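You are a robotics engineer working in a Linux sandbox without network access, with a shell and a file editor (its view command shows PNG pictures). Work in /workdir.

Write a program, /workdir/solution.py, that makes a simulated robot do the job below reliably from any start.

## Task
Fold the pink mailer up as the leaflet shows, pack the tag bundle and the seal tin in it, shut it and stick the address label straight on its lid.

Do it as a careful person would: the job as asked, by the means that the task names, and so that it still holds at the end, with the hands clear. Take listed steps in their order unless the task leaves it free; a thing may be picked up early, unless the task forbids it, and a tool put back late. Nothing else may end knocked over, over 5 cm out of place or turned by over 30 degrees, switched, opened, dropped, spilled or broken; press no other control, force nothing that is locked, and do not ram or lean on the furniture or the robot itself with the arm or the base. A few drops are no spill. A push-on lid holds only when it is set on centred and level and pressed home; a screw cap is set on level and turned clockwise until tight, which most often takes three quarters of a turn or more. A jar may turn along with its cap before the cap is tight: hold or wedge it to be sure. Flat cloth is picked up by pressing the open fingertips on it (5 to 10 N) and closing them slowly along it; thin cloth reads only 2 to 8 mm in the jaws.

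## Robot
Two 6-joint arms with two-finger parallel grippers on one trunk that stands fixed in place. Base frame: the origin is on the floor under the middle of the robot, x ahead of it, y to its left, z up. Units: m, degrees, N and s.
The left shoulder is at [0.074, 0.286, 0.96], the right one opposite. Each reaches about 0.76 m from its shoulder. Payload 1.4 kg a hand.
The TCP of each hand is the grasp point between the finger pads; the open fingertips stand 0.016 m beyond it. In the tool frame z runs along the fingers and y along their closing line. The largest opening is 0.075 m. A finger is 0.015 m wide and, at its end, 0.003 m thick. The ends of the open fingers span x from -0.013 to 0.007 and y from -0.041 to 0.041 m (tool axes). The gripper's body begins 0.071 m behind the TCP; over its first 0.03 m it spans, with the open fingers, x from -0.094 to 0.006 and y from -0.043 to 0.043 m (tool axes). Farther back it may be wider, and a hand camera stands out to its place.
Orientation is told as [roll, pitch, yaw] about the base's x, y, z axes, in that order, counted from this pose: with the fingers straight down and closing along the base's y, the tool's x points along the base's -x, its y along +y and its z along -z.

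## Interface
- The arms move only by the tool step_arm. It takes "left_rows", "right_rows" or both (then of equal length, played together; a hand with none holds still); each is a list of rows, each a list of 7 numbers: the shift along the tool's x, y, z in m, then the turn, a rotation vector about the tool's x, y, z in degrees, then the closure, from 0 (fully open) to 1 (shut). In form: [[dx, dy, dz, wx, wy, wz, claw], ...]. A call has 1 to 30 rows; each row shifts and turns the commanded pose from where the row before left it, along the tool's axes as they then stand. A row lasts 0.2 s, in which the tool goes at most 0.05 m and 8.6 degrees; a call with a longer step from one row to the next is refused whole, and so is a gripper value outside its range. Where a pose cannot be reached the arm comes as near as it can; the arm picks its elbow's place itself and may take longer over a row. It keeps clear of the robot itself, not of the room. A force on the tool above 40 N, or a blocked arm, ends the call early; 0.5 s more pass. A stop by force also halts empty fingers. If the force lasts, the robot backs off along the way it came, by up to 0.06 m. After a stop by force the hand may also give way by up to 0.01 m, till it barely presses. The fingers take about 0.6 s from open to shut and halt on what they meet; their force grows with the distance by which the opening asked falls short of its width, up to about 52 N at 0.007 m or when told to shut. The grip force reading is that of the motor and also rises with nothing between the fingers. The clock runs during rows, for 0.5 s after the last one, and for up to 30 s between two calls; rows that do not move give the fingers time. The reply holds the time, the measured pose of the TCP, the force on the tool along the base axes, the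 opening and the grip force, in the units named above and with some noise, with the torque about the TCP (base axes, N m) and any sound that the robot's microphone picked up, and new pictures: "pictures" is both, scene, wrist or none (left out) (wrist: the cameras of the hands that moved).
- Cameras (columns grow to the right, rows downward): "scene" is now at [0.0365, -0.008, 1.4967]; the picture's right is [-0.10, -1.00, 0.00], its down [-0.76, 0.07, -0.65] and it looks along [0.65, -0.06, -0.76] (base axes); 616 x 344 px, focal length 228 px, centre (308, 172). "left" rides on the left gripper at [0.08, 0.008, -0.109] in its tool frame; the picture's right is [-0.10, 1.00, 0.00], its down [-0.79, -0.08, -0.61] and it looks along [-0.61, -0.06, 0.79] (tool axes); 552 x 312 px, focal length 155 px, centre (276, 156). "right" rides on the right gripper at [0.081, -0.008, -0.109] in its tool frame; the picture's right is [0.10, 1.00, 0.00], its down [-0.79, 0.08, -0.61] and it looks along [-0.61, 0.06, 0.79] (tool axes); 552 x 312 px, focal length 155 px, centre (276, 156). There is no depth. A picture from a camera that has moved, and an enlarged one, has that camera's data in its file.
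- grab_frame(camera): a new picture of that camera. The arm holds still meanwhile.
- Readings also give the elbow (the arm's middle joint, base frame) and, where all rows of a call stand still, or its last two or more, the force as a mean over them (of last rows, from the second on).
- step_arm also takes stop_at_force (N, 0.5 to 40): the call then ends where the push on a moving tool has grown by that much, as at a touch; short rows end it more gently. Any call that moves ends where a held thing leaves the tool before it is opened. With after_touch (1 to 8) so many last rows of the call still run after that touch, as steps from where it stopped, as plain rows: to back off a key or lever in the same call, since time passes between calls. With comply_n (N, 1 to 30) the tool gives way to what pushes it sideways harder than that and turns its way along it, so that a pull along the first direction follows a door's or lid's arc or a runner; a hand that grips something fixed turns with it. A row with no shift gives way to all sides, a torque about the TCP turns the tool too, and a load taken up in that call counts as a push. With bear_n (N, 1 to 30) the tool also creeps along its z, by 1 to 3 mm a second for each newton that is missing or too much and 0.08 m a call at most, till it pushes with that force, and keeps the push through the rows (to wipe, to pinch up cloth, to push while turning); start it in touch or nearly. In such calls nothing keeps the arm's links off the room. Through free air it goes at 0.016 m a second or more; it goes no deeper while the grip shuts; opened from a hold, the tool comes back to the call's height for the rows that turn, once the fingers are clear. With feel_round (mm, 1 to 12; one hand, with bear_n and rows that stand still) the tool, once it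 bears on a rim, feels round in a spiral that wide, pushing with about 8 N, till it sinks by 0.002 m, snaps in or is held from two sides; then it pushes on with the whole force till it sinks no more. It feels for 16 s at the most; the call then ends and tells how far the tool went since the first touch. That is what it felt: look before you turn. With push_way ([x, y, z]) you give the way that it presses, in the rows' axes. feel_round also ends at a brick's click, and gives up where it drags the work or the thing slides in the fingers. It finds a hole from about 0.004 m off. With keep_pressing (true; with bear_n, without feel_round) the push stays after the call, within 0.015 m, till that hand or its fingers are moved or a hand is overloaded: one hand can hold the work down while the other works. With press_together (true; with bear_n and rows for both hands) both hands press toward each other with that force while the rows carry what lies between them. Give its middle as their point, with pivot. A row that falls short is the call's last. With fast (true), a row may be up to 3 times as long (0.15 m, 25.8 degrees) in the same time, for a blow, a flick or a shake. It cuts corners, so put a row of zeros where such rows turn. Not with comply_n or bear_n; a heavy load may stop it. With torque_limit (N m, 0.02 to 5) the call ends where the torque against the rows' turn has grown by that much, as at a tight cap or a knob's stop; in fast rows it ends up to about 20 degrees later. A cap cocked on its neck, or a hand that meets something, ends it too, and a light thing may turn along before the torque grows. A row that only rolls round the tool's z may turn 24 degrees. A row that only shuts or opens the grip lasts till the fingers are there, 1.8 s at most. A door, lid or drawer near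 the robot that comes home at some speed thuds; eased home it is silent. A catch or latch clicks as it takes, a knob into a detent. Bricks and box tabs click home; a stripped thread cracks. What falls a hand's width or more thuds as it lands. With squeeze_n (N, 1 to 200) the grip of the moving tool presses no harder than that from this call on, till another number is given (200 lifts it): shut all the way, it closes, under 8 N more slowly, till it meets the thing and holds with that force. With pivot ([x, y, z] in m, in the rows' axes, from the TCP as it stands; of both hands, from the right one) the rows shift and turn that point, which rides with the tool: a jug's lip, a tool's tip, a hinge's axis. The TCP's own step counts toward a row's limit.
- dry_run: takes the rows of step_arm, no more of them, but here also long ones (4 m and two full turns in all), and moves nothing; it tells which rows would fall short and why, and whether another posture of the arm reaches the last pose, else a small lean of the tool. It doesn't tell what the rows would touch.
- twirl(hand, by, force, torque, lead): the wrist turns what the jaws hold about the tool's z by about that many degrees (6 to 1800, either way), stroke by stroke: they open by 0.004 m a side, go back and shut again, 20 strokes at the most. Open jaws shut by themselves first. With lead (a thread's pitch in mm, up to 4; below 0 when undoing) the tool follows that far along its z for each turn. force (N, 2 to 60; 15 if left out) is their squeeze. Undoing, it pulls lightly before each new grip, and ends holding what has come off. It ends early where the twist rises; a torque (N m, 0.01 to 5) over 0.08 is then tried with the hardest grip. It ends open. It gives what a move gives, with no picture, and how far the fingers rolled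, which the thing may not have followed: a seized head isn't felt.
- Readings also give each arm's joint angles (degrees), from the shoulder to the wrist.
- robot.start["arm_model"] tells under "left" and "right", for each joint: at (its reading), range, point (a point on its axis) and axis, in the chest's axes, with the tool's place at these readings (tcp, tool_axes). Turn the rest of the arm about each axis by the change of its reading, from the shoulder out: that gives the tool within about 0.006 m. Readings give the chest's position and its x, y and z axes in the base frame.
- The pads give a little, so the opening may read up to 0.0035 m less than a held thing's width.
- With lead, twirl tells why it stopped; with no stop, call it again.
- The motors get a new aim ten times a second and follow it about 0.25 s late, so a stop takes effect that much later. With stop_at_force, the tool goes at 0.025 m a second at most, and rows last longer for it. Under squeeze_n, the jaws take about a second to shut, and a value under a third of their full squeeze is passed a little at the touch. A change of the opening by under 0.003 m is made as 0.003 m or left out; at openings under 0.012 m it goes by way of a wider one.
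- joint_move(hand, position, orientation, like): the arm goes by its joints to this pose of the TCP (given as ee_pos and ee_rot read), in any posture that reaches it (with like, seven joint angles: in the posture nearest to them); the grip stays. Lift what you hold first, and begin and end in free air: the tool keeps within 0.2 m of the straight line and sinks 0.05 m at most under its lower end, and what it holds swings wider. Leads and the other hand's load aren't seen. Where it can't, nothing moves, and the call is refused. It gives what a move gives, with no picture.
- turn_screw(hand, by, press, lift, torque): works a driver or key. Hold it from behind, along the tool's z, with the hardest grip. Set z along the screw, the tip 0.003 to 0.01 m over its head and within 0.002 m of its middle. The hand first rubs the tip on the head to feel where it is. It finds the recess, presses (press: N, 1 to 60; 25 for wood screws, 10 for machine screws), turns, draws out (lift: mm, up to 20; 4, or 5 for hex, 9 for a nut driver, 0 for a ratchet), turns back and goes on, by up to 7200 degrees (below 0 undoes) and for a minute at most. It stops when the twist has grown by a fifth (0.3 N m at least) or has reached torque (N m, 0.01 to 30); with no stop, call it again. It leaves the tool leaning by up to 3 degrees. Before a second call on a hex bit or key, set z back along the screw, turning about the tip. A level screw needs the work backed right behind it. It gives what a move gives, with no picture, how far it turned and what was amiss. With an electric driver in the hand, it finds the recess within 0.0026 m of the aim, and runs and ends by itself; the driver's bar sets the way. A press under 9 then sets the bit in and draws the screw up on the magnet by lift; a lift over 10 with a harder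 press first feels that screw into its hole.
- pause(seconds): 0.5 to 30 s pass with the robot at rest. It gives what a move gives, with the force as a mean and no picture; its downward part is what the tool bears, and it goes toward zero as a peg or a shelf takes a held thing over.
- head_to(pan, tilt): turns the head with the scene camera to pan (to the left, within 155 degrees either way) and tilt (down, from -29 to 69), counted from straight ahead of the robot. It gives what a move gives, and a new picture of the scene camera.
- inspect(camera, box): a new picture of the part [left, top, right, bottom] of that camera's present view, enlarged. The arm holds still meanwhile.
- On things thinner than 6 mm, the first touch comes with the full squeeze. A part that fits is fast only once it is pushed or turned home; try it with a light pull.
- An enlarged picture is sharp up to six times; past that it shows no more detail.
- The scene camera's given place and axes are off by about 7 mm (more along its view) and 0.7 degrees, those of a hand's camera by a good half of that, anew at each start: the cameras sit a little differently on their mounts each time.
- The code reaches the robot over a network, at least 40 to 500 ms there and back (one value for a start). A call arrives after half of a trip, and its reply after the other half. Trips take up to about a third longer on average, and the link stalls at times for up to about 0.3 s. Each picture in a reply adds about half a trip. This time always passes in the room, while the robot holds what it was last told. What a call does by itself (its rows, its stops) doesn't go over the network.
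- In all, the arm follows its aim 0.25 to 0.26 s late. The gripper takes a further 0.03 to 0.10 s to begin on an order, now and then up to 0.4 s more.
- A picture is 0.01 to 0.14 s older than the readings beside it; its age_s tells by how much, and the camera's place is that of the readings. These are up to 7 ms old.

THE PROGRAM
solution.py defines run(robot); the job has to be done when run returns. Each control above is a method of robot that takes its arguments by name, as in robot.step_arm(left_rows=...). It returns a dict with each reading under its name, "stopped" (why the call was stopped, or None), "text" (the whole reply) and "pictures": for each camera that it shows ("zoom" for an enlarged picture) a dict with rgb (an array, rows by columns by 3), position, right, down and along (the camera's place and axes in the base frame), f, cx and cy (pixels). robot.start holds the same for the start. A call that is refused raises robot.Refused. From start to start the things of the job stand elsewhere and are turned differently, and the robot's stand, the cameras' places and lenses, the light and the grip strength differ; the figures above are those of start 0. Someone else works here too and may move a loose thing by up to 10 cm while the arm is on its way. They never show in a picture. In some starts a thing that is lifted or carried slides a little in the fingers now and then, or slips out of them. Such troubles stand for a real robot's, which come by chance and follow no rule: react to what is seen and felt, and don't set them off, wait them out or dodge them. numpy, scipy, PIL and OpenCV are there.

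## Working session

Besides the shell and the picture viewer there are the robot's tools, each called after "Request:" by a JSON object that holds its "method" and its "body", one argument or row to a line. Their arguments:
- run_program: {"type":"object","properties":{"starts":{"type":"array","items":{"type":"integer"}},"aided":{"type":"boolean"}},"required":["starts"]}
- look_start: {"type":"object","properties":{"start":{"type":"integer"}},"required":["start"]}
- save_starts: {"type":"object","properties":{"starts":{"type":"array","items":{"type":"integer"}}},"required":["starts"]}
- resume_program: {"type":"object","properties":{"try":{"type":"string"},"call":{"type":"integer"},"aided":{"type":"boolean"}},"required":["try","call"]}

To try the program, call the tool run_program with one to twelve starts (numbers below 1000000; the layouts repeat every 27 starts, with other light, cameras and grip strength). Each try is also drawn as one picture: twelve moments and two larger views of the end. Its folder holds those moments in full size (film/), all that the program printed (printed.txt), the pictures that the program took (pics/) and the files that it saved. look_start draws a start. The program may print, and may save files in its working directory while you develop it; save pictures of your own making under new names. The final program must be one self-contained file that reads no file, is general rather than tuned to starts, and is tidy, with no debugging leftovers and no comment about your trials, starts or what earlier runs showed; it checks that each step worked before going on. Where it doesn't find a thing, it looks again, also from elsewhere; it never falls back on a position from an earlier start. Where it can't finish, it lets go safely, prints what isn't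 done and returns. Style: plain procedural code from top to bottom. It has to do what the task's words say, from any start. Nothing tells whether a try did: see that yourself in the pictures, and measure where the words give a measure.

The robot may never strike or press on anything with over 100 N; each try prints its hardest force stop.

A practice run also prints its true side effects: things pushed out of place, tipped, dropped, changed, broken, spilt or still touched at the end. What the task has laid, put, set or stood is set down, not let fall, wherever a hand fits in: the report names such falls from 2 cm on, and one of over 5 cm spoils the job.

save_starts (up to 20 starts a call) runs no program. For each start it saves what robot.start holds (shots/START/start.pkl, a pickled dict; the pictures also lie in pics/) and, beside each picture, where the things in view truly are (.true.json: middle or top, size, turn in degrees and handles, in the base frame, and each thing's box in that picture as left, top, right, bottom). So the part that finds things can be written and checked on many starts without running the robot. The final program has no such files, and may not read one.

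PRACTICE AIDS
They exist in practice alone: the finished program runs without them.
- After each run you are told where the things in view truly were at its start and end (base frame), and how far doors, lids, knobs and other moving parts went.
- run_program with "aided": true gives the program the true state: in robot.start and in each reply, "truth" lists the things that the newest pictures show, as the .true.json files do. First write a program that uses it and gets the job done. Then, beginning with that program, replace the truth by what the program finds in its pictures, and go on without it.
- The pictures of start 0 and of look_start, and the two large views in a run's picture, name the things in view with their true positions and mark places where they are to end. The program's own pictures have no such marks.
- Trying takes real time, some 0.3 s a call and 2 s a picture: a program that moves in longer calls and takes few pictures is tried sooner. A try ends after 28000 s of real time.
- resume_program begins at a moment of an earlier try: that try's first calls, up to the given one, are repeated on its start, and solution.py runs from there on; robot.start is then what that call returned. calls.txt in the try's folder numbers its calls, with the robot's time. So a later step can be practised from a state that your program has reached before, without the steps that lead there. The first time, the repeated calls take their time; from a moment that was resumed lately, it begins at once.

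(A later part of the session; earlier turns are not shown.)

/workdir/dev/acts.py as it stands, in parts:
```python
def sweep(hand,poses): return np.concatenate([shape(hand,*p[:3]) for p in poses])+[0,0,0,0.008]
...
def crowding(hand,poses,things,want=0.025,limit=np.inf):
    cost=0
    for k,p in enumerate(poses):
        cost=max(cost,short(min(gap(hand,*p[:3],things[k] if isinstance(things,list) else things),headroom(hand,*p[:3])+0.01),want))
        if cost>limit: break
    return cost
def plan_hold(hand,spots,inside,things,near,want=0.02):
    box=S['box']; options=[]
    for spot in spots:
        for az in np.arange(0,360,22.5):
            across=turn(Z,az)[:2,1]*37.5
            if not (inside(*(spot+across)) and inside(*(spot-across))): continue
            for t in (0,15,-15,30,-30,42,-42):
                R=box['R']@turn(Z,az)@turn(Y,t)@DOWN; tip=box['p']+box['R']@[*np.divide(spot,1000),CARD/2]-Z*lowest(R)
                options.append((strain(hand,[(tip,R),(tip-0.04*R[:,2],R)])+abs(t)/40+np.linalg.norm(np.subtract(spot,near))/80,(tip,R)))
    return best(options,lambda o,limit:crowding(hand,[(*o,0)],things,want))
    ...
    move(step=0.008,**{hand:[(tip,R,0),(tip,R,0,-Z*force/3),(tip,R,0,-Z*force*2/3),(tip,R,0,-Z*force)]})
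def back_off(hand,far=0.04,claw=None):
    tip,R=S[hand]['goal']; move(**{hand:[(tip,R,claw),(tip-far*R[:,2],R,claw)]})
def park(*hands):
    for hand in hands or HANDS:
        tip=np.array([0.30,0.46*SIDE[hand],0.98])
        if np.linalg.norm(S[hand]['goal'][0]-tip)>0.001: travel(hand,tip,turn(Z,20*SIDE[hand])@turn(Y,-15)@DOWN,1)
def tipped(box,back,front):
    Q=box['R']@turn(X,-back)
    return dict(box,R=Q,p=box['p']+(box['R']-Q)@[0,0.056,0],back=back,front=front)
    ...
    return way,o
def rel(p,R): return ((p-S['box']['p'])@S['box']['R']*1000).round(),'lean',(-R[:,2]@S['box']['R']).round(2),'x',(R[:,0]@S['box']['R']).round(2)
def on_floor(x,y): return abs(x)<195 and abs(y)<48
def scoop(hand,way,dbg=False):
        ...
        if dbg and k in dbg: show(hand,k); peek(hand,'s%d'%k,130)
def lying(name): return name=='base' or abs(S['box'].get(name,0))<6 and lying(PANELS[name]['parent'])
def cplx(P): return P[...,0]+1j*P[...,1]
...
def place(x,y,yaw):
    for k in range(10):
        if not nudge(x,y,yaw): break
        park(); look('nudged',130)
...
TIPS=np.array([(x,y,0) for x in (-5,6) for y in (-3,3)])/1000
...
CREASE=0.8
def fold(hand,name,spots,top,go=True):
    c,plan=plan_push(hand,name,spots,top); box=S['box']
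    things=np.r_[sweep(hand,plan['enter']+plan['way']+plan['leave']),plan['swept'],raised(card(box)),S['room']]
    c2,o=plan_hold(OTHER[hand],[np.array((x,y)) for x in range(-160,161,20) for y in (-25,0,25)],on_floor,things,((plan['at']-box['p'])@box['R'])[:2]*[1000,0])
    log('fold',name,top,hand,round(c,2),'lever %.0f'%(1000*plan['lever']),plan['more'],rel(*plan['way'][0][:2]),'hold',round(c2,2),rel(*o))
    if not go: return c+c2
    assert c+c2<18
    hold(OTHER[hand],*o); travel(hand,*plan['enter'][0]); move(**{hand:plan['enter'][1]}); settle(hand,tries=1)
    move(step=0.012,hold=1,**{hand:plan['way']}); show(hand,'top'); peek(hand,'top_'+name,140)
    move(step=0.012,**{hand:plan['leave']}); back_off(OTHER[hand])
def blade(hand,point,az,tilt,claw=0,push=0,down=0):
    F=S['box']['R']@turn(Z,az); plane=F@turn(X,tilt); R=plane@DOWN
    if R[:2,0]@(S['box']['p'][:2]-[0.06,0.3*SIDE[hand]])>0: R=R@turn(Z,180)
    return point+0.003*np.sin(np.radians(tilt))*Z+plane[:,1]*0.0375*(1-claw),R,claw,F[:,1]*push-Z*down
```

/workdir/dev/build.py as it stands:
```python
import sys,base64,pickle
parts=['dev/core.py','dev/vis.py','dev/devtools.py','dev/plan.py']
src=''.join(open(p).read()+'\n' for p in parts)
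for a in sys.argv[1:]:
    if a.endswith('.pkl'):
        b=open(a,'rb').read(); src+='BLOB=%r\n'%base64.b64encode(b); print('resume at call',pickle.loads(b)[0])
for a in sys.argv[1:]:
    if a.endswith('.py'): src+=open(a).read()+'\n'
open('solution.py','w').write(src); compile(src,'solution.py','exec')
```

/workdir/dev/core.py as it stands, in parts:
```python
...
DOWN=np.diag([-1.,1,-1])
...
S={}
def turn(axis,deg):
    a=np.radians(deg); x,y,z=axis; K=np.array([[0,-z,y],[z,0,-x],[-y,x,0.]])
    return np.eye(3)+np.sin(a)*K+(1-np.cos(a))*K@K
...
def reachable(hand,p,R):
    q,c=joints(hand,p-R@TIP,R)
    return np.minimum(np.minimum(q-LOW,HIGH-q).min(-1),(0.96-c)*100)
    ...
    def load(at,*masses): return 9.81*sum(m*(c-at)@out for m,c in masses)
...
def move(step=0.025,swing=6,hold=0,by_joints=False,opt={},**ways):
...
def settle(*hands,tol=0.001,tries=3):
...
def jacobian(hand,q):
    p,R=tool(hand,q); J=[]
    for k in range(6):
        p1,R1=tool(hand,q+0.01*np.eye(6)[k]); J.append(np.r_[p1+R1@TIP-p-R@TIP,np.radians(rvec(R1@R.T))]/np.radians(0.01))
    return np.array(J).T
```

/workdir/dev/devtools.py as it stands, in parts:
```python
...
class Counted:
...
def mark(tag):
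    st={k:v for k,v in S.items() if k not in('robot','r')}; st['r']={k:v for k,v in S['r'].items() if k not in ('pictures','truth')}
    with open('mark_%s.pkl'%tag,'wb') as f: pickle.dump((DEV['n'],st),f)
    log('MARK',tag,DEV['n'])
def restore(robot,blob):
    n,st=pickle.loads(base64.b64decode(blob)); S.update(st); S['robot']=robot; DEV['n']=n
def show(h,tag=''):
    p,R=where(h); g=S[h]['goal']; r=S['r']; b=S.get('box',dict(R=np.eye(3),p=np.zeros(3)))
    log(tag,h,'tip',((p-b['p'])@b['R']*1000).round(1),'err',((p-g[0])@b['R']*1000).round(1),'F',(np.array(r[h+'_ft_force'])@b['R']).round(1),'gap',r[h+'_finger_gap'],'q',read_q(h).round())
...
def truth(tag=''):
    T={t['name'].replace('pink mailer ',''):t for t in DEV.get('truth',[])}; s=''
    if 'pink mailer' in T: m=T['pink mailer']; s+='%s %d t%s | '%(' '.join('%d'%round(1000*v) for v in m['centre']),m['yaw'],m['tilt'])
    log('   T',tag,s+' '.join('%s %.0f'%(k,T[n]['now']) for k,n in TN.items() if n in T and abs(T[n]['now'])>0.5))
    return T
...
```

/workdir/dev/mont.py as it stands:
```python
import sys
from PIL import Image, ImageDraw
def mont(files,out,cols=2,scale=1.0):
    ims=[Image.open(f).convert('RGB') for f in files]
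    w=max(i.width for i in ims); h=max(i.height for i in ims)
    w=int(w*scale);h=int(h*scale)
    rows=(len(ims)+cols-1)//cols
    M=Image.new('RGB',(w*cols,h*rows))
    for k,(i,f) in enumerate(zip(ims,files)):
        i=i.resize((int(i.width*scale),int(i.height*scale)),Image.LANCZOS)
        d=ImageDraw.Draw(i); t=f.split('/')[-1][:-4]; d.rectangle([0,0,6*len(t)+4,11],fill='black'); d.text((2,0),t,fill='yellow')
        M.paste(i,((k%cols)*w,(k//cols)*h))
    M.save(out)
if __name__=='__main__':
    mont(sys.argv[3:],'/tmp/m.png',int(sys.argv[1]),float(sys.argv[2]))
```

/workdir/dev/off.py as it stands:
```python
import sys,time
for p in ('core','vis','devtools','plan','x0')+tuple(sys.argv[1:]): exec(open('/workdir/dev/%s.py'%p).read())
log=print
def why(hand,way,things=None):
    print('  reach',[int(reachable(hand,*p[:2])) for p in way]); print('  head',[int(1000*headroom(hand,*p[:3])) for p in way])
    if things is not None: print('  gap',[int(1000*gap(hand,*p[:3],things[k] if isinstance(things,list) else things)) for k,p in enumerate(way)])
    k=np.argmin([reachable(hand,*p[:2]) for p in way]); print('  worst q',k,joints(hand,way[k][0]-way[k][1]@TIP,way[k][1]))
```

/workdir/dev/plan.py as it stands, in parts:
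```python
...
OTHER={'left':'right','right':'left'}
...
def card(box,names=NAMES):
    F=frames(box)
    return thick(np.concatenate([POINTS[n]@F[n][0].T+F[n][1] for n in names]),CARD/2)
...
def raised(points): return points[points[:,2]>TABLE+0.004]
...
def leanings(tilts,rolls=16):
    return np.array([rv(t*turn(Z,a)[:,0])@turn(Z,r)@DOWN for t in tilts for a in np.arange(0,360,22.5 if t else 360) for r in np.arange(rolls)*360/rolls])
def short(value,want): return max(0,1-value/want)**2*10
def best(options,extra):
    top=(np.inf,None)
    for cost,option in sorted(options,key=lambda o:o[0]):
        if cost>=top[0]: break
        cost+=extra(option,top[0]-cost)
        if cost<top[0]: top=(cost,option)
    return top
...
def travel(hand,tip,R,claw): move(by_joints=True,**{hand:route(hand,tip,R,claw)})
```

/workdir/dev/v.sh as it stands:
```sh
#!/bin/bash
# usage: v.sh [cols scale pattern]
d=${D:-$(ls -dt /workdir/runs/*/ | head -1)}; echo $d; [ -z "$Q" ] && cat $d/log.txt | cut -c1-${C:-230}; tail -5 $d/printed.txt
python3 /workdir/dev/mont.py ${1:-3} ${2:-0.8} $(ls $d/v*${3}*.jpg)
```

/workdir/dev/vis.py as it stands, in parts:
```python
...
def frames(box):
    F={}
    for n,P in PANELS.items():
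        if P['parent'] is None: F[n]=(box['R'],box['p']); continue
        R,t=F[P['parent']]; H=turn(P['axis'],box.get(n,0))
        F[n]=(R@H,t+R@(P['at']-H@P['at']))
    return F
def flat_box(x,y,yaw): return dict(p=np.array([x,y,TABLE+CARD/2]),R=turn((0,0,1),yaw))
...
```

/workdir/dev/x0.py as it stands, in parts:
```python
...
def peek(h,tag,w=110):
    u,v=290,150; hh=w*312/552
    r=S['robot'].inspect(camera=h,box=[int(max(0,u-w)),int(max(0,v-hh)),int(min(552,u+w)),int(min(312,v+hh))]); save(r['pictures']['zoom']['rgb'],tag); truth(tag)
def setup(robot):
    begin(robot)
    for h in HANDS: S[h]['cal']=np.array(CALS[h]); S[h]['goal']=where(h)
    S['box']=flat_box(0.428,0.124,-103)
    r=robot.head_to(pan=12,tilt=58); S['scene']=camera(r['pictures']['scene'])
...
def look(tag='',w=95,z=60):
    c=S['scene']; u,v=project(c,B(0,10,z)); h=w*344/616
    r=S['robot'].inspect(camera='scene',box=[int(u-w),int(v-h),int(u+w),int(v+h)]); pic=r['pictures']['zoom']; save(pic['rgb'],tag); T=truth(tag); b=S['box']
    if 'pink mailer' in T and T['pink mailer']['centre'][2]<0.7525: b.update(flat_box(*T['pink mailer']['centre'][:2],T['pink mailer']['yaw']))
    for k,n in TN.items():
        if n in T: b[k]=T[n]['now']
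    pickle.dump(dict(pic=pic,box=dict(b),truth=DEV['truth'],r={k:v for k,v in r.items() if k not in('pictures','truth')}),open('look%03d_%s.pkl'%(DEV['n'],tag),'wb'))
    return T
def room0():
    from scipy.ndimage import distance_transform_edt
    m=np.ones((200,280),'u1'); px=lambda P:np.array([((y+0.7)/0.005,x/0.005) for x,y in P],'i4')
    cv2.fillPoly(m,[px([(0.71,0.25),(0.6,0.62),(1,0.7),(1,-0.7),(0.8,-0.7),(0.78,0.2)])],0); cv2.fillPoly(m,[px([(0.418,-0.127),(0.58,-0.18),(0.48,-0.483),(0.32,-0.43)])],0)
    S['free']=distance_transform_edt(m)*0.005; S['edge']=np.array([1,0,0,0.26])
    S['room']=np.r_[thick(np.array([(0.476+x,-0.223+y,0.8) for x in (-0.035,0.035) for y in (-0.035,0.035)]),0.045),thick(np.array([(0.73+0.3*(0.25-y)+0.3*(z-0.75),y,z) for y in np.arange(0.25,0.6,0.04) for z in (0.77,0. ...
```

```bash
cd /workdir; python3 - <<'E'
s=open('dev/acts.py').read()
s=s[:s.index('def blade(')]
s+='''def blade(point,az,tilt,claw=0,push=0,down=0,flip=180):
    F=S['box']['R']@turn(Z,az); plane=F@turn(X,tilt)
    return point+0.003*np.sin(np.radians(tilt))*Z+plane[:,1]*0.0375*(1-claw),plane@turn(Z,flip)@DOWN,claw,F[:,1]*push-Z*down
def spot(box,name,x,y,z=0):
    Q,o=frames(box)[name]; return Q@np.array([x,y,z])/1000+o
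def ear_way(tilt=6,push=3.5):
    box=S['box']
    def at(inward,z,*rest): return blade(spot(box,'base',123-0.5*inward,-103.5+0.866*inward,z-0.75),30,*rest)
    plant=[at(-4,8,tilt),at(-4,4,tilt),at(-4,0,tilt),at(-4,0,tilt,0,0,2),at(-4,0,tilt,0,0,4),at(-4,0,tilt,0,0,4)]
    flick=[at(-2,0,tilt,0,push/2,4)]+[at(0,0,tilt,0,push,n) for n in (4,3.5,3.5,2.3,1.2,0)]+[at(z*z/150,z,tilt,0,push) for z in np.linspace(3,22,7)]+[at(-14,22,tilt)]
    wedge=[at(-8,8,35),at(-7,0,35),at(-7,0,35,0,0,3),at(-3,0,35,0,1.5,2),at(0,0,35,0,3,1.5),at(4,0,40,0,3,1.5),at(9,0,40,0,3,1)]
    slide=[blade(spot(box,'base',x,y,1),az,40,0,2) for x,y,az in ((105,-101,20),(90,-103,10),(70,-104,0),(45,-104,0))]
    states=[dict(box,front=a) for a in (20,35,50,65)]
    lift=[blade(spot(s,'front',45,-100),0,40,0,s['front']/40) for s in states]
    return plant,flick,wedge,slide,lift,states
def swing_way(top=68):
    box=S['box']; states=[tipped(box,b,box['front']+min(b,30)/2) for b in (15,30,45,top)]
    enter=[blade(spot(box,'base',45,y,z),0,40,0.4) for y,z in ((-125,40),(-125,3),(-97,3))]
    return enter,[blade(spot(s,'front',45,-92),0,40,0.4,0.5) for s in states],states
def back_spots(): return [np.array((x,84)) for x in range(-60,61,20)],lambda x,y:abs(x)<120 and 70<y<100
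def floor_spots(): return [np.array((x,y)) for x in range(-160,161,20) for y in (-25,0,25)],on_floor
'''
open('dev/acts.py','w').write(s)
E
cat > /tmp/t.py <<'E'
exec(open('/workdir/dev/off.py').read()); exec(open('/workdir/dev/acts.py').read())
n,st=pickle.load(open('/workdir/runs/027_start0/mark_a.pkl','rb')); S.update(st)
for pose in ((0.39,0.13,-55),(0.39,0.13,-65),(0.39,0.13,-75),(0.37,0.17,-65)):
    box=S['box']=flat_box(*pose); print(pose); t0=time.time()
    plant,flick,wedge,slide,lift,states=ear_way(); way=plant[:1]+flick[-2:]+wedge[::3]+slide+lift
    print(' ear',min(reachable('right',*w[:2]) for w in way))
    c,o=plan_hold('left',*floor_spots(),np.r_[sweep('right',way),raised(card(states[-1])),S['room']],(40,0)); print(' hold',c,rel(*o))
    box['front']=22; enter,way,states=swing_way(); print(' swing',min(reachable('right',*w[:2]) for w in enter+way))
    c,o=plan_hold('left',*back_spots(),np.r_[sweep('right',enter+way),raised(card(states[-1])),S['room']],(40,84)); print(' hold',c,rel(*o))
    box['back']=25
    fold('left','back',[('lid',x,y) for y in (150,180,210) for x in (-60,0,60)],105,False)
    box['back']=60
    fold('left','back',[('back',x,100) for x in (0,-40,40,-70,70)]+[('lid',x,135) for x in (0,-40,40,-70,70)],135,False)
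    box['back']=90
    fold('right','front',[('front',x,-100) for x in (30,-30,60,-60)],135,False); print(time.time()-t0)
E
python3 /tmp/t.py
```

```text
(0.39, 0.13, -55)
 ear 7.502703708043327
 hold 1.0625 (array([40., 25.,  3.]), 'lean', array([-0.19,  0.46,  0.87]), 'x', array([ 0.33, -0.8 ,  0.5 ]))
 swing 42.35306015332067
 hold 18.76497149121324 (array([-20.,  84.,   1.]), 'lean', array([0., 0., 1.]), 'x', array([-0., -1.,  0.]))
fold back 105 left 1.45 lever 154 [12, 4, 0, 0, 0, 0, 3] (array([-60., 204.,  48.]), 'lean', array([-0.85,  0.19,  0.5 ]), 'x', array([ 0.13, -0.84,  0.53])) hold 8.76 (array([120.,   0.,   4.]), 'lean', array([ 0.62, -0.26,  0.74]), 'x', array([-0.69,  0.28,  0.67]))
fold back 135 left 2.71 lever 79 [0, 0, 0, 0, 0, 0] (array([-70., 102.,  65.]), 'lean', array([-0.71,  0.5 ,  0.5 ]), 'x', array([ 0.07, -0.66,  0.75])) hold 10.84 (array([120.,   0.,   4.]), 'lean', array([ 0.62, -0.26,  0.74]), 'x', array([-0.69,  0.28,  0.67]))
fold front 135 right 2.32 lever 44 [7, 1, 0, 0, 0, 0, 0, 0] (array([  60., -101.,    7.]), 'lean', array([-0.19, -0.85,  0.5 ]), 'x', array([-0.98,  0.15, -0.11])) hold 3.79 (array([-160.,    0.,    3.]), 'lean', array([-0.5 ,  0.  ,  0.87]), 'x', array([ 0.87, -0.  ,  0.5 ]))
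9.10236382484436
(0.39, 0.13, -65)
 ear 21.788642640175752
 hold 1.106057765730979 (array([40., 25.,  3.]), 'lean', array([-0.19,  0.46,  0.87]), 'x', array([ 0.33, -0.8 ,  0.5 ]))
 swing 50.10525520043955
 hold 18.76497149121325 (array([-20.,  84.,   1.]), 'lean', array([0., 0., 1.]), 'x', array([-0., -1.,  0.]))
fold back 105 left 1.68 lever 154 [18, 11, 5, 0, 0, 0, 7] (array([-60., 206.,  43.]), 'lean', array([-0.87,  0.04,  0.5 ]), 'x', array([ 0.27, -0.81,  0.53])) hold 9.3 (array([160., -25.,   5.]), 'lean', array([ 0.26, -0.62,  0.74]), 'x', array([ 0.28, -0.69, -0.67]))
fold back 135 left 3.85 lever 79 [8, 0, 0, 0, 2, 0] (array([-70., 109.,  61.]), 'lean', array([-0.78,  0.37,  0.5 ]), 'x', array([ 0.45, -0.21,  0.87])) hold 15.19 (array([140.,   0.,   1.]), 'lean', array([0., 0., 1.]), 'x', array([-1., -0.,  0.]))
fold front 135 right 3.19 lever 44 [6, 2, 0, 0, 0, 0, 0, 0] (array([  60., -101.,    6.]), 'lean', array([ 0.3 , -0.81,  0.5 ]), 'x', array([ 0.95,  0.21, -0.22])) hold 3.19 (array([-160.,   -0.,    2.]), 'lean', array([-0.26,  0.  ,  0.97]), 'x', array([ 0.97, -0.  ,  0.26]))
9.130347728729248
(0.39, 0.13, -75)
 ear 35.33148693233349
 hold 1.5322063340164078 (array([-80.,  25.,   1.]), 'lean', array([0., 0., 1.]), 'x', array([-0.38, -0.92,  0.  ]))
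 swing 44.4522318348494
 hold 18.76497149121324 (array([-20.,  84.,   1.]), 'lean', array([0., 0., 1.]), 'x', array([-0., -1.,  0.]))
fold back 105 left 3.11 lever 154 [34, 19, 7, 1, 0, 0, 13] (array([-60., 212.,  29.]), 'lean', array([-0.7 , -0.09,  0.71]), 'x', array([ 0.22, -0.97,  0.09])) hold 6.4 (array([160., -25.,   5.]), 'lean', array([ 0.26, -0.62,  0.74]), 'x', array([ 0.28, -0.69, -0.67]))
fold back 135 left 3.28 lever 79 [19, 8, 0, 2, 5, 3] (array([-70., 118.,  55.]), 'lean', array([-0.84,  0.22,  0.5 ]), 'x', array([ 0.48, -0.13,  0.87])) hold 15.76 (array([160.,   0.,   1.]), 'lean', array([0., 0., 1.]), 'x', array([-1.,  0.,  0.]))
fold front 135 right 7.38 lever 44 [11, 5, 0, 0, 0, 0, 0, 0] (array([  30., -103.,    2.]), 'lean', array([ 0.69, -0.53,  0.5 ]), 'x', array([ 0.66,  0.75, -0.11])) hold 2.48 (array([-160.,    0.,    1.]), 'lean', array([0., 0., 1.]), 'x', array([ 1., -0.,  0.]))
8.952000617980957
(0.37, 0.17, -65)
 ear 27.654154882819114
 hold 1.0625 (array([40., 25.,  3.]), 'lean', array([-0.19,  0.46,  0.87]), 'x', array([ 0.33, -0.8 ,  0.5 ]))
 swing 36.32989398324097
 hold 18.76497149121326 (array([-20.,  84.,   1.]), 'lean', array([0., 0., 1.]), 'x', array([-0., -1.,  0.]))
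fold back 105 left 1.68 lever 154 [18, 11, 5, 0, 0, 0, 7] (array([-60., 206.,  43.]), 'lean', array([-0.87,  0.04,  0.5 ]), 'x', array([ 0.27, -0.81,  0.53])) hold 6.4 (array([160., -25.,   5.]), 'lean', array([ 0.26, -0.62,  0.74]), 'x', array([ 0.28, -0.69, -0.67]))
fold back 135 left 4.19 lever 79 [22, 16, 6, 2, 3, 13] (array([-70., 120.,  54.]), 'lean', array([-0.87,  0.04,  0.5 ]), 'x', array([ 0.44, -0.4 ,  0.8 ])) hold 9.06 (array([160.,   0.,   5.]), 'lean', array([ 0.67, -0.  ,  0.74]), 'x', array([ 0.74, -0.  , -0.67]))
fold front 135 right 5.9 lever 44 [9, 3, 0, 0, 0, 0, 0, 0] (array([  30., -102.,    3.]), 'lean', array([ 0.59, -0.64,  0.5 ]), 'x', array([ 0.79,  0.31, -0.53])) hold 2.48 (array([-160.,   -0.,    1.]), 'lean', array([0., 0., 1.]), 'x', array([ 1., -0.,  0.]))
8.954705238342285
```

```bash
cd /workdir; python3 - <<'E'
s=open('dev/acts.py').read()
a=s.index('def plan_hold('); b=s.index('def back_off(')
s=s[:a]+'''def plan_hold(hand,spots,things,want=0.022):
    box=S['box']; options=[]; Rs=leanings((0,18,32,45),8); low=(TIPS@Rs[:,2].T).min(0); things=things[np.unique(np.round(things/0.01),axis=0,return_index=True)[1]]
    for k,(x,y) in enumerate(spots):
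        tips=spot(box,'base',x,y,0.75)-low[:,None]*Z; margin=np.minimum(reachable(hand,tips,Rs),reachable(hand,tips-0.04*Rs[:,:,2],Rs))
        options+=[(short(m,15)+1+R[2,2]+k/5,(tip,R)) for m,tip,R in zip(margin,tips,Rs) if m>3]
    return best(options,lambda o,limit:crowding(hand,[(*o,1)],things,want))
def hold(hand,tip,R,force=15):
    travel(hand,tip-0.04*R[:,2],R,1); move(**{hand:(tip+0.008*Z,R,1)}); settle(hand,tries=2)
    move(step=0.008,**{hand:[(tip,R,1),(tip,R,1,-Z*force/3),(tip,R,1,-Z*force*2/3),(tip,R,1,-Z*force)]})
'''+s[b:]
s=s.replace("def fold(hand,name,spots,top,go=True):","def fold(hand,name,spots,top,holds,go=True):")
s=s.replace("plan_hold(OTHER[hand],[np.array((x,y)) for x in range(-160,161,20) for y in (-25,0,25)],on_floor,things,((plan['at']-box['p'])@box['R'])[:2]*[1000,0])","plan_hold(OTHER[hand],holds,things)")
s=s[:s.index('def back_spots')]
a=s.index('SCOOP=['); b=s.index('def rel(')
s=s[:a]+s[b:]
a=s.index('def on_floor'); b=s.index('def lying')
s=s[:a]+s[b:]
s=s.replace("for b in (15,30,45,top)]","for b in np.linspace(15,top,5)]")
open('dev/acts.py','w').write(s)
E
cat > /tmp/t.py <<'E'
exec(open('/workdir/dev/off.py').read()); exec(open('/workdir/dev/acts.py').read())
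n,st=pickle.load(open('/workdir/runs/027_start0/mark_a.pkl','rb')); S.update(st)
for pose in ((0.39,0.13,-50),(0.39,0.13,-65),(0.37,0.17,-65)):
    box=S['box']=flat_box(*pose); print(pose); t0=time.time()
    plant,flick,wedge,slide,lift,states=ear_way(); way=plant[:1]+flick[-2:]+wedge[::3]+slide+lift
    c,o=plan_hold('left',[(45,10),(20,10),(20,30),(-10,20)],np.r_[sweep('right',way),raised(card(states[-1])),S['room']]); print(' hold',c,rel(*o),time.time()-t0)
    box['front']=22
    for top in (70,85,100):
      enter,way,states=swing_way(top); print(' swing',min(reachable('right',*w[:2]) for w in enter+way))
      c,o=plan_hold('left',[(0,85),(-30,85),(-60,85),(-60,95)],np.r_[sweep('right',enter+way),raised(card(states[-1])),S['room']]); print(' hold',c,rel(*o),time.time()-t0)
    box['back']=35
    fold('left','back',[('lid',x,y) for y in (150,180,210) for x in (-60,0,60)],105,[(50,-30),(70,-30),(0,-30)],False)
    for box['back'] in (45,60):
      fold('left','back',[('back',x,100) for x in (0,-40,40,-70,70)]+[('lid',x,135) for x in (0,-40,40,-70,70)],135,[(70,-35),(110,-35),(130,-35),(160,-35),(190,-35)],False)
    box['back']=90
    fold('right','front',[('front',x,-100) for x in (30,-30,60,-60)],135,[(-65,10),(-110,0),(-130,0),(-160,0)],False); print(time.time()-t0)
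E
python3 /tmp/t.py | sed 's/array//g; s/  */ /g'
```

```text
(0.39, 0.13, -50)
 hold 0.15195190384357404 (([45., 10., 4.]), 'lean', ([-0.24, 0.47, 0.85]), 'x', ([ 0.7 , -0.52, 0.49])) 0.08079314231872559
 swing 38.02761177837702
 hold 0.04894348370484636 (([-0., 85., 2.]), 'lean', ([-0.14, 0.27, 0.95]), 'x', ([-0.99, -0.1 , -0.12])) 0.1084282398223877
 swing 33.85452093323321
 hold 0.3688047215524967 (([-0., 85., 5.]), 'lean', ([-0.54, 0.45, 0.71]), 'x', ([-0.84, -0.22, -0.5 ])) 0.2783219814300537
 swing 10.983990461259442
 hold 3.195268222387281 (([-60., 85., 4.]), 'lean', ([-0.33, 0.63, 0.71]), 'x', ([-0.94, -0.19, -0.27])) 0.7202699184417725
fold back 105 left 1.23 lever 154 [7, 0, 0, 0, 0, 1] (([-60., 190., 77.]), 'lean', ([-0.83, 0.26, 0.5 ]), 'x', ([ 0.05, -0.85, 0.53])) hold 0.53 (([ 50., -30., 3.]), 'lean', ([ 0.24, -0.47, 0.85]), 'x', ([-0.97, -0.14, 0.2 ]))
fold back 135 left 6.54 lever 79 [7, 0, 0, 0, 0, 0, 0] (([-70., 122., 46.]), 'lean', ([-0.66, 0.56, 0.5 ]), 'x', ([ 0.38, -0.32, 0.87])) hold 0.69 (([160., -35., 2.]), 'lean', ([ 0.24, -0.2 , 0.95]), 'x', ([-0.64, -0.77, 0. ]))
fold back 135 left 1.75 lever 79 [0, 0, 0, 0, 0, 0] (([-70., 102., 65.]), 'lean', ([-0.66, 0.56, 0.5 ]), 'x', ([ 0.01, -0.66, 0.75])) hold 0.69 (([160., -35., 2.]), 'lean', ([ 0.24, -0.2 , 0.95]), 'x', ([-0.64, -0.77, 0. ]))
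fold front 135 right 2.12 lever 44 [7, 1, 0, 0, 0, 0, 0, 0] (([ 30., -101., 7.]), 'lean', ([-0.26, -0.83, 0.5 ]), 'x', ([-0.97, 0.24, -0.11])) hold 0.65 (([-160., 0., 2.]), 'lean', ([-0.29, 0.09, 0.95]), 'x', ([ 0.07, -0.99, 0.12]))
8.684816360473633
(0.39, 0.13, -65)
 hold 0.15195190384357404 (([45., 10., 4.]), 'lean', ([-0.36, 0.39, 0.85]), 'x', ([ 0.81, -0.32, 0.49])) 0.0813143253326416
 swing 50.033087223849314
 hold 0.17517414077033713 (([ 0., 85., 4.]), 'lean', ([-0.48, 0.22, 0.85]), 'x', ([-0.84, -0.39, -0.37])) 0.15068292617797852
 swing 29.23123448468662
 hold 0.5107000221912678 (([-30., 85., 3.]), 'lean', ([-0.36, 0.39, 0.85]), 'x', ([-0.9 , -0.38, -0.2 ])) 0.3784353733062744
 swing 8.894491302887753
 hold 5.268349540756623 (([-60., 95., 3.]), 'lean', ([-0.36, 0.39, 0.85]), 'x', ([-0.9 , -0.38, -0.2 ])) 0.7938933372497559
fold back 105 left 1.51 lever 154 [14, 6, 0, 0, 0, 7] (([-60., 194., 71.]), 'lean', ([-0.87, 0.04, 0.5 ]), 'x', ([ 0.27, -0.81, 0.53])) hold 1.52 (([ 70., -30., 4.]), 'lean', ([ 0.48, -0.52, 0.71]), 'x', ([ 0.86, 0.42, -0.27]))
fold back 135 left 4.9 lever 79 [19, 6, 0, 0, 0, 2, 0] (([-70., 130., 38.]), 'lean', ([-0.78, 0.37, 0.5 ]), 'x', ([ 0.45, -0.21, 0.87])) hold 0.65 (([160., -35., 2.]), 'lean', ([ 0.31, -0.01, 0.95]), 'x', ([-0.4 , -0.91, 0.12]))
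fold back 135 left 3.85 lever 79 [8, 0, 0, 0, 2, 0] (([-70., 109., 61.]), 'lean', ([-0.78, 0.37, 0.5 ]), 'x', ([ 0.45, -0.21, 0.87])) hold 0.65 (([160., -35., 2.]), 'lean', ([ 0.31, -0.01, 0.95]), 'x', ([-0.4 , -0.91, 0.12]))
fold front 135 right 3.19 lever 44 [6, 2, 0, 0, 0, 0, 0, 0] (([ 60., -101., 6.]), 'lean', ([ 0.3 , -0.81, 0.5 ]), 'x', ([ 0.95, 0.21, -0.22])) hold 0.63 (([-160., -0., 1.]), 'lean', ([0., 0., 1.]), 'x', ([ 0.91, -0.42, 0. ]))
8.568869590759277
(0.37, 0.17, -65)
 hold 0.15195190384357404 (([45., 10., 4.]), 'lean', ([-0.36, 0.39, 0.85]), 'x', ([ 0.81, -0.32, 0.49])) 0.08918309211730957
 swing 33.598158148756816
 hold 0.154108648049045 (([ 0., 85., 3.]), 'lean', ([-0.36, 0.39, 0.85]), 'x', ([-0.9 , -0.38, -0.2 ])) 0.1660611629486084
 swing 12.817083321147106
 hold 0.5107000221912701 (([-30., 85., 3.]), 'lean', ([-0.36, 0.39, 0.85]), 'x', ([-0.9 , -0.38, -0.2 ])) 0.39986658096313477
 swing -7.486390042787061
 hold 5.246480700109579 (([-60., 95., 3.]), 'lean', ([-0.36, 0.39, 0.85]), 'x', ([-0.9 , -0.38, -0.2 ])) 0.8335452079772949
fold back 105 left 1.51 lever 154 [14, 6, 0, 0, 0, 7] (([-60., 194., 71.]), 'lean', ([-0.87, 0.04, 0.5 ]), 'x', ([ 0.27, -0.81, 0.53])) hold 1.52 (([ 70., -30., 4.]), 'lean', ([ 0.48, -0.52, 0.71]), 'x', ([ 0.86, 0.42, -0.27]))
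fold back 135 left 9.11 lever 79 [19, 6, 0, 0, 0, 2, 0] (([-70., 130., 38.]), 'lean', ([-0.78, 0.37, 0.5 ]), 'x', ([ 0.45, -0.21, 0.87])) hold 0.65 (([160., -35., 2.]), 'lean', ([ 0.31, -0.01, 0.95]), 'x', ([-0.4 , -0.91, 0.12]))
fold back 135 left 4.19 lever 79 [22, 16, 6, 2, 3, 13] (([-70., 120., 54.]), 'lean', ([-0.87, 0.04, 0.5 ]), 'x', ([ 0.44, -0.4 , 0.8 ])) hold 0.65 (([160., -35., 2.]), 'lean', ([ 0.31, -0.01, 0.95]), 'x', ([-0.4 , -0.91, 0.12]))
fold front 135 right 5.9 lever 44 [9, 3, 0, 0, 0, 0, 0, 0] (([ 30., -102., 3.]), 'lean', ([ 0.59, -0.64, 0.5 ]), 'x', ([ 0.79, 0.31, -0.53])) hold 0.63 (([-160., -0., 1.]), 'lean', ([0., 0., 1.]), 'x', ([ 0.91, -0.42, 0. ]))
9.003250122070312
```

```bash
cd /workdir; cat > dev/e22.py <<'E'
def run(robot):
    robot=Counted(robot); setup(robot); room0(); park(); box=S['box']; place(0.39,0.13,-58); mark('a')
    plant,flick,wedge,slide,lift,states=ear_way(); way=plant[:1]+flick[-2:]+wedge[::3]+slide+lift
    c,o=plan_hold('left',[(45,10),(20,10),(20,30),(-10,20)],np.r_[sweep('right',way),raised(card(states[-1])),S['room']]); hold('left',*o)
    travel('right',plant[0][0]+0.03*Z,plant[0][1],0)
    for k in range(3):
        move(right=plant[0]); settle('right',tries=2); move(step=0.006,right=plant[1:]+flick); peek('right','flick',140)
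    move(step=0.008,right=wedge[0]); settle('right',tries=2); move(step=0.004,hold=2,right=wedge[1:]); peek('right','wedge',140)
    move(step=0.006,right=slide); peek('right','slide',140); move(step=0.008,right=lift); peek('right','lift',140)
    move(step=0.012,right=[w[:3] for w in lift[-2::-1]]+[blade(spot(box,'base',45,-125,20),0,40)]); back_off('left'); look('front'); mark('b')
    enter,way,states=swing_way(85)
    c,o=plan_hold('left',[(0,85),(-30,85),(-60,85),(-60,95)],np.r_[sweep('right',enter+way),raised(card(states[-1])),S['room']]); hold('left',*o)
    move(step=0.012,right=enter[1:]); move(step=0.012,right=way); look('swing')
    move(step=0.012,right=[w[:3] for w in way[-2:1:-1]]); back_off('right',0.06); look('swung'); back_off('left'); park(); look('free'); mark('c')
    fold('left','back',[('lid',x,y) for y in (150,180,210) for x in (-60,0,60)],105,[(50,-30),(70,-30),(0,-30)]); park(); look('back1'); mark('d')
    fold('left','back',[('back',x,100) for x in (0,-40,40,-70,70)]+[('lid',x,135) for x in (0,-40,40,-70,70)],135,[(70,-35),(110,-35),(130,-35),(160,-35),(190,-35)]); park(); look('back2'); mark('e')
    fold('right','front',[('front',x,-100) for x in (30,-30,60,-60)],135,[(-65,10),(-110,0),(-130,0),(-160,0)]); park(); look('front2'); mark('f')
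E
python3 dev/build.py dev/x0.py dev/acts.py dev/e22.py
```

```text
(no output)
```

Request:
{"method": "run_program", "body": {
  "starts": [0],
  "aided": true
}}

```text
start 0: the program crashed; ended at 146 s after 69 calls; force stops 0; side effects: none; picture: runs/034_start0/film.png
truly, at the start (base frame, m): pink mailer middle [0.428, 0.124, 0.751], turned -103.0 degrees; tag bundle middle [0.436, -0.348, 0.768], turned -18.0 degrees; pink mailer inside top [0.432, 0.123, 0.752], turned -103.0 degrees; seal tin middle [0.412, -0.421, 0.767], turned -18.0 degrees; address label middle [0.464, -0.262, 0.834], turned -18.0 degrees; pink mailer right front ear middle [0.322, 0.038, 0.751], turned to -0.0 degrees (shut 90.0, open 0.0); pink mailer front wall middle [0.345, 0.143, 0.751], turned to 0.0 degrees (shut 90.0, open 0.0); pink mailer right outer wall middle [0.401, 0.012, 0.751], turned to -0.0 degrees (shut 90.0, open 0.0); pink mailer right wall top middle [0.394, -0.019, 0.751], turned to 0.0 degrees (shut 90.0, open 0.0); pink mailer right inner wall middle [0.387, -0.049, 0.751], turned to 0.0 degrees (shut 90.0, open 0.0); pink mailer right back ear middle [0.484, -0.001, 0.751], turned to 0.0 degrees (shut 90.0, open 0.0); pink mailer left front ear middle [0.371, 0.248, 0.751], turned to -0.0 degrees (shut 90.0, open 0.0); pink mailer back wall middle [0.511, 0.104, 0.751], turned to -0.0 degrees (shut 90.0, open 0.0); pink mailer left outer wall middle [0.454, 0.236, 0.751], turned to -0.0 degrees (shut 90.0, open 0.0); pink mailer left wall top middle [0.461, 0.266, 0.751], turned to 0.0 degrees (shut 90.0, open 0.0); label feeder middle [0.476, -0.223, 0.796], turned -18.0 degrees
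truly, at the end (base frame, m): pink mailer middle [0.392, 0.137, 0.751], turned -61.0 degrees; tag bundle middle [0.436, -0.348, 0.768], turned -18.0 degrees; pink mailer inside top [0.396, 0.139, 0.752], turned -61.0 degrees; seal tin middle [0.412, -0.421, 0.767], turned -18.0 degrees; address label middle [0.464, -0.262, 0.834], turned -18.0 degrees; pink mailer left inner wall middle [0.307, 0.292, 0.751], turned to 0.0 degrees (shut 90.0, open 0.0); pink mailer left wall top middle [0.322, 0.265, 0.751], turned to 0.0 degrees (shut 90.0, open 0.0); pink mailer left back ear middle [0.413, 0.271, 0.751], turned to 0.0 degrees (shut 90.0, open 0.0); swap goods board middle [0.45, -0.305, 0.754], turned -18.0 degrees; pink mailer left outer wall middle [0.337, 0.237, 0.751], turned to 0.0 degrees (shut 90.0, open 0.0); pink mailer left lid wing middle [0.494, 0.306, 0.751], turned to 0.0 degrees (shut 90.0, open 0.0); pink mailer left front ear middle [0.267, 0.191, 0.751], turned to -0.0 degrees (shut 90.0, open 0.0); label feeder middle [0.476, -0.223, 0.796], turned -18.0 degrees; pink mailer back wall middle [0.467, 0.178, 0.751], turned to -0.0 degrees (shut 90.0, open 0.0); pink mailer lid middle [0.54, 0.218, 0.751], turned to 0.0 degrees (shut 90.0, open 0.0); desk top right drawer middle [0.512, -0.512, 0.636], slid to 0.0 (shut 0.0, open 0.33)
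truly, parts that move: pink mailer right front ear turns from 90 (shut) to 0 (open) degrees: -0 at the start, -0 to 5.1 on the way, 5.1 at the end; pink mailer front wall turns from 90 (shut) to 0 (open) degrees: 0 at the start, 0 to 1.3 on the way, 0.4 at the end; pink mailer right outer wall turns from 90 (shut) to 0 (open) degrees: -0 at the start, -0 to -0 on the way, 0 at the end; pink mailer right wall top turns from 90 (shut) to 0 (open) degrees: 0 at the start, 0 to 0 on the way, -0 at the end; pink mailer right inner wall turns from 90 (shut) to 0 (open) degrees: 0 at the start, 0 to 0 on the way, -0 at the end; pink mailer right back ear turns from 90 (shut) to 0 (open) degrees: 0 at the start, 0 to 0 on the way, 0 at the end; pink mailer left front ear turns from 90 (shut) to 0 (open) degrees: -0 at the start, -0 to -0 on the way, -0 at the end; pink mailer back wall turns from 90 (shut) to 0 (open) degrees: -0 at the start, -0 to -0 on the way, -0 at the end
Traceback (most recent call last):
  File "solution.py", line 520, in run
    fold('left','back',[('lid',x,y) for y in (150,180,210) for x in (-60,0,60)],105,[(50,-30),(70,-30),(0,-30)]); park(); look('back1'); mark('d')
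    ~~~~^^^^^^^^^^^^^^^^^^^^^^^^^^^^^^^^^^^^^^^^^^^^^^^^^^^^^^^^^^^^^^^^^^^^^^^^^^^^^^^^^^^^^^^^^^^^^^^^^^^^^^^^
  File "solution.py", line 482, in fold
    assert c+c2<18
           ^^^^^^^
AssertionError
```

```bash
cd /workdir; C=200 dev/v.sh 4 0.55 
```

```text
/workdir/runs/034_start0/
[3] nudge left now 10.1 -> 2.4 (-156+53j) expect (384+105j) -82.0
[10]    T nudged 390 103 751 -82 t0 | 
[10] nudge left now 5.9 -> 0.8 (111+138j) expect (402+138j) -62.0
[16]    T nudged 411 133 751 -61 t0 | 
[16] nudge left now 1.6 -> 0.7 (94+214j) expect (388+134j) -60.0
[22]    T nudged 392 137 751 -61 t0 | 
[22] placed 0.8
[22] MARK a 22
[33]    T flick 392 137 751 -61 t0 | front 1
[38]    T flick 392 137 751 -61 t0 | fearR 3
[43]    T flick 392 137 751 -61 t0 | fearR 5
[48]    T wedge 392 137 751 -61 t0 | fearR 5
[50]    T slide 392 137 751 -61 t0 | fearR 5
[52]    T lift 392 137 751 -61 t0 | fearR 5
[55]    T front 392 137 751 -61 t0 | fearR 5
[55] MARK b 55
[62]    T swing 392 137 751 -61 t0 | 
[65]    T swung 392 137 751 -61 t0 | 
[69]    T free 392 137 751 -61 t0 | 
[69] MARK c 69
[69] fold back 105 left 349.42 lever 154 [40, 16, 6, 0, 0, 0, 0, 4] (array([-60., 210., -44.]), 'lean', array([-0.86,  0.1 ,  0.5 ]), 'x', array([-0.05, -0.99,  0.11])) hold 0.29 (array([ 50., -30.,  
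    ~~~~^^^^^^^^^^^^^^^^^^^^^^^^^^^^^^^^^^^^^^^^^^^^^^^^^^^^^^^^^^^^^^^^^^^^^^^^^^^^^^^^^^^^^^^^^^^^^^^^^^^^^^^^
  File "solution.py", line 482, in fold
    assert c+c2<18
           ^^^^^^^
AssertionError
```

View /tmp/m.png

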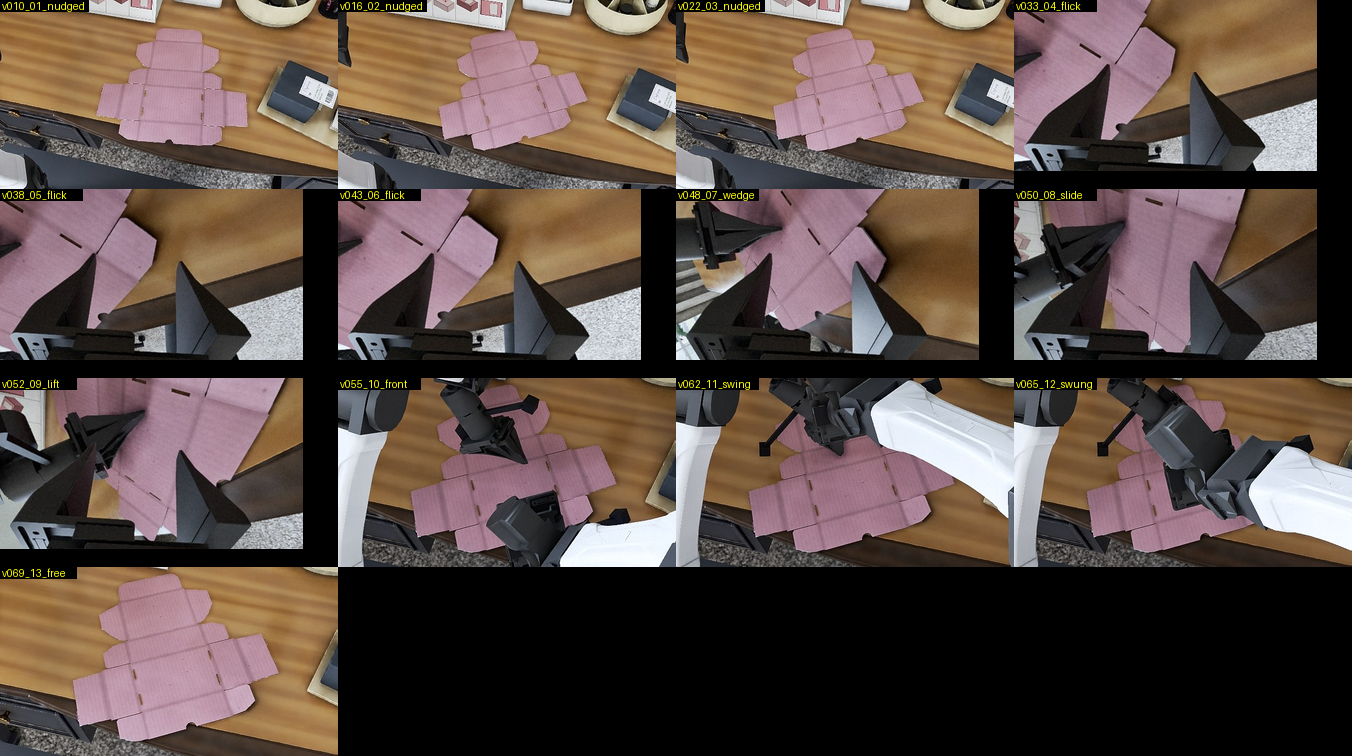

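```bash
cd /workdir; python3 - <<'E'
s=open('dev/acts.py').read()
s=s.replace("[at(z*z/150,z,tilt,0,push) for z in np.linspace(3,22,7)]+[at(-14,22,tilt)]","[at(z*z/150,z,tilt+z/2,0,push) for z in (3,6,9,12,15,18,21,24,24,24,24)]+[at(-14,20,tilt+12)]")
s=s.replace("wedge=[at(-8,8,35),at(-7,0,35),at(-7,0,35,0,0,3),at(-3,0,35,0,1.5,2),at(0,0,35,0,3,1.5),at(4,0,40,0,3,1.5),at(9,0,40,0,3,1)]","wedge=[at(-8,8,40),at(-7,0,40),at(-7,0,40,0,0,1),at(4,0,40,0,0.7,1),at(10,0,40,0,1.5,1)]")
s=s.replace("az,40,0,2) for","az,40,0,1.8,0.8) for")
open('dev/acts.py','w').write(s)
s=open('dev/e22.py').read()
s=s.replace("setup(robot); room0(); park(); box=S['box']; place(0.39,0.13,-58); mark('a')","restore(robot,BLOB); box=S['box']")
s=s.replace("    for k in range(3):","    for k in range(6):").replace("peek('right','flick',140)","peek('right','flick',140)\n        if truth()['right front ear']['now']>8: break")
s=s.replace("peek('right','wedge',140)","show('right'); peek('right','wedge',140)").replace("peek('right','slide',140)","show('right'); peek('right','slide',140)")
open('dev/e22.py','w').write(s)
E
python3 dev/build.py dev/x0.py dev/acts.py dev/e22.py runs/034_start0/mark_a.pkl
```

```text
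resume at call 22
```

Request:
{"method": "resume_program", "body": {
  "try": "runs/034_start0",
  "call": 22,
  "aided": true
}}

```text
start 0: the program crashed; ended at 210 s after 69 calls; force stops 0; side effects: none; picture: runs/035_start0/film.png
truly, at the start (base frame, m): pink mailer middle [0.428, 0.124, 0.751], turned -103.0 degrees; tag bundle middle [0.436, -0.348, 0.768], turned -18.0 degrees; pink mailer inside top [0.432, 0.123, 0.752], turned -103.0 degrees; seal tin middle [0.412, -0.421, 0.767], turned -18.0 degrees; address label middle [0.464, -0.262, 0.834], turned -18.0 degrees; pink mailer right front ear middle [0.322, 0.038, 0.751], turned to -0.0 degrees (shut 90.0, open 0.0); pink mailer front wall middle [0.345, 0.143, 0.751], turned to 0.0 degrees (shut 90.0, open 0.0); pink mailer right outer wall middle [0.401, 0.012, 0.751], turned to -0.0 degrees (shut 90.0, open 0.0); pink mailer right wall top middle [0.394, -0.019, 0.751], turned to 0.0 degrees (shut 90.0, open 0.0); pink mailer right inner wall middle [0.387, -0.049, 0.751], turned to 0.0 degrees (shut 90.0, open 0.0); pink mailer right back ear middle [0.484, -0.001, 0.751], turned to 0.0 degrees (shut 90.0, open 0.0); pink mailer left front ear middle [0.371, 0.248, 0.751], turned to -0.0 degrees (shut 90.0, open 0.0); pink mailer back wall middle [0.511, 0.104, 0.751], turned to -0.0 degrees (shut 90.0, open 0.0); pink mailer left outer wall middle [0.454, 0.236, 0.751], turned to -0.0 degrees (shut 90.0, open 0.0); pink mailer left wall top middle [0.461, 0.266, 0.751], turned to 0.0 degrees (shut 90.0, open 0.0); label feeder middle [0.476, -0.223, 0.796], turned -18.0 degrees
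truly, at the end (base frame, m): pink mailer middle [0.389, 0.146, 0.751], turned -65.0 degrees; tag bundle middle [0.436, -0.348, 0.768], turned -18.0 degrees; pink mailer inside top [0.393, 0.147, 0.752], turned -65.0 degrees; seal tin middle [0.412, -0.421, 0.767], turned -18.0 degrees; address label middle [0.464, -0.262, 0.834], turned -18.0 degrees; pink mailer left lid wing middle [0.438, 0.277, 0.857], turned to 1.5 degrees (shut 90.0, open 0.0); pink mailer left inner wall middle [0.315, 0.306, 0.751], turned to 0.0 degrees (shut 90.0, open 0.0); pink mailer left wall top middle [0.328, 0.278, 0.751], turned to 0.0 degrees (shut 90.0, open 0.0); pink mailer left back ear middle [0.405, 0.272, 0.776], turned to -1.4 degrees (shut 90.0, open 0.0); pink mailer left outer wall middle [0.341, 0.25, 0.751], turned to -0.0 degrees (shut 90.0, open 0.0); swap goods board middle [0.45, -0.305, 0.754], turned -18.0 degrees; pink mailer tuck flap middle [0.507, 0.2, 0.93], turned to 0.0 degrees (shut 90.0, open 0.0); pink mailer left front ear middle [0.268, 0.209, 0.755], turned to -0.0 degrees (shut 90.0, open 0.0); pink mailer lid middle [0.479, 0.187, 0.855], turned to 1.1 degrees (shut 90.0, open 0.0); label feeder middle [0.476, -0.223, 0.796], turned -18.0 degrees; pink mailer back wall middle [0.45, 0.174, 0.778], turned to 66.9 degrees (shut 90.0, open 0.0)
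truly, parts that move: pink mailer right front ear turns from 90 (shut) to 0 (open) degrees: -0 at the start, -0 to 17.6 on the way, 15.1 at the end; pink mailer front wall turns from 90 (shut) to 0 (open) degrees: 0 at the start, 0 to 22.7 on the way, 7.6 at the end; pink mailer right outer wall turns from 90 (shut) to 0 (open) degrees: -0 at the start, -0.2 to 0.5 on the way, 0 at the end; pink mailer right wall top turns from 90 (shut) to 0 (open) degrees: 0 at the start, -0.6 to 0 on the way, -0.3 at the end; pink mailer right inner wall turns from 90 (shut) to 0 (open) degrees: 0 at the start, 0 to 0.7 on the way, 0.3 at the end; pink mailer right back ear turns from 90 (shut) to 0 (open) degrees: 0 at the start, -1.6 to 0 on the way, -1.3 at the end; pink mailer left front ear turns from 90 (shut) to 0 (open) degrees: -0 at the start, -0 to -0 on the way, -0 at the end; pink mailer back wall turns from 90 (shut) to 0 (open) degrees: -0 at the start, -0 to 121.5 on the way, 66.9 at the end
Traceback (most recent call last):
  File "solution.py", line 524, in run
    fold('right','front',[('front',x,-100) for x in (30,-30,60,-60)],135,[(-65,10),(-110,0),(-130,0),(-160,0)]); park(); look('front2'); mark('f')
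    ~~~~^^^^^^^^^^^^^^^^^^^^^^^^^^^^^^^^^^^^^^^^^^^^^^^^^^^^^^^^^^^^^^^^^^^^^^^^^^^^^^^^^^^^^^^^^^^^^^^^^^^^^^^
  File "solution.py", line 483, in fold
    assert c+c2<18
           ^^^^^^^
AssertionError
```

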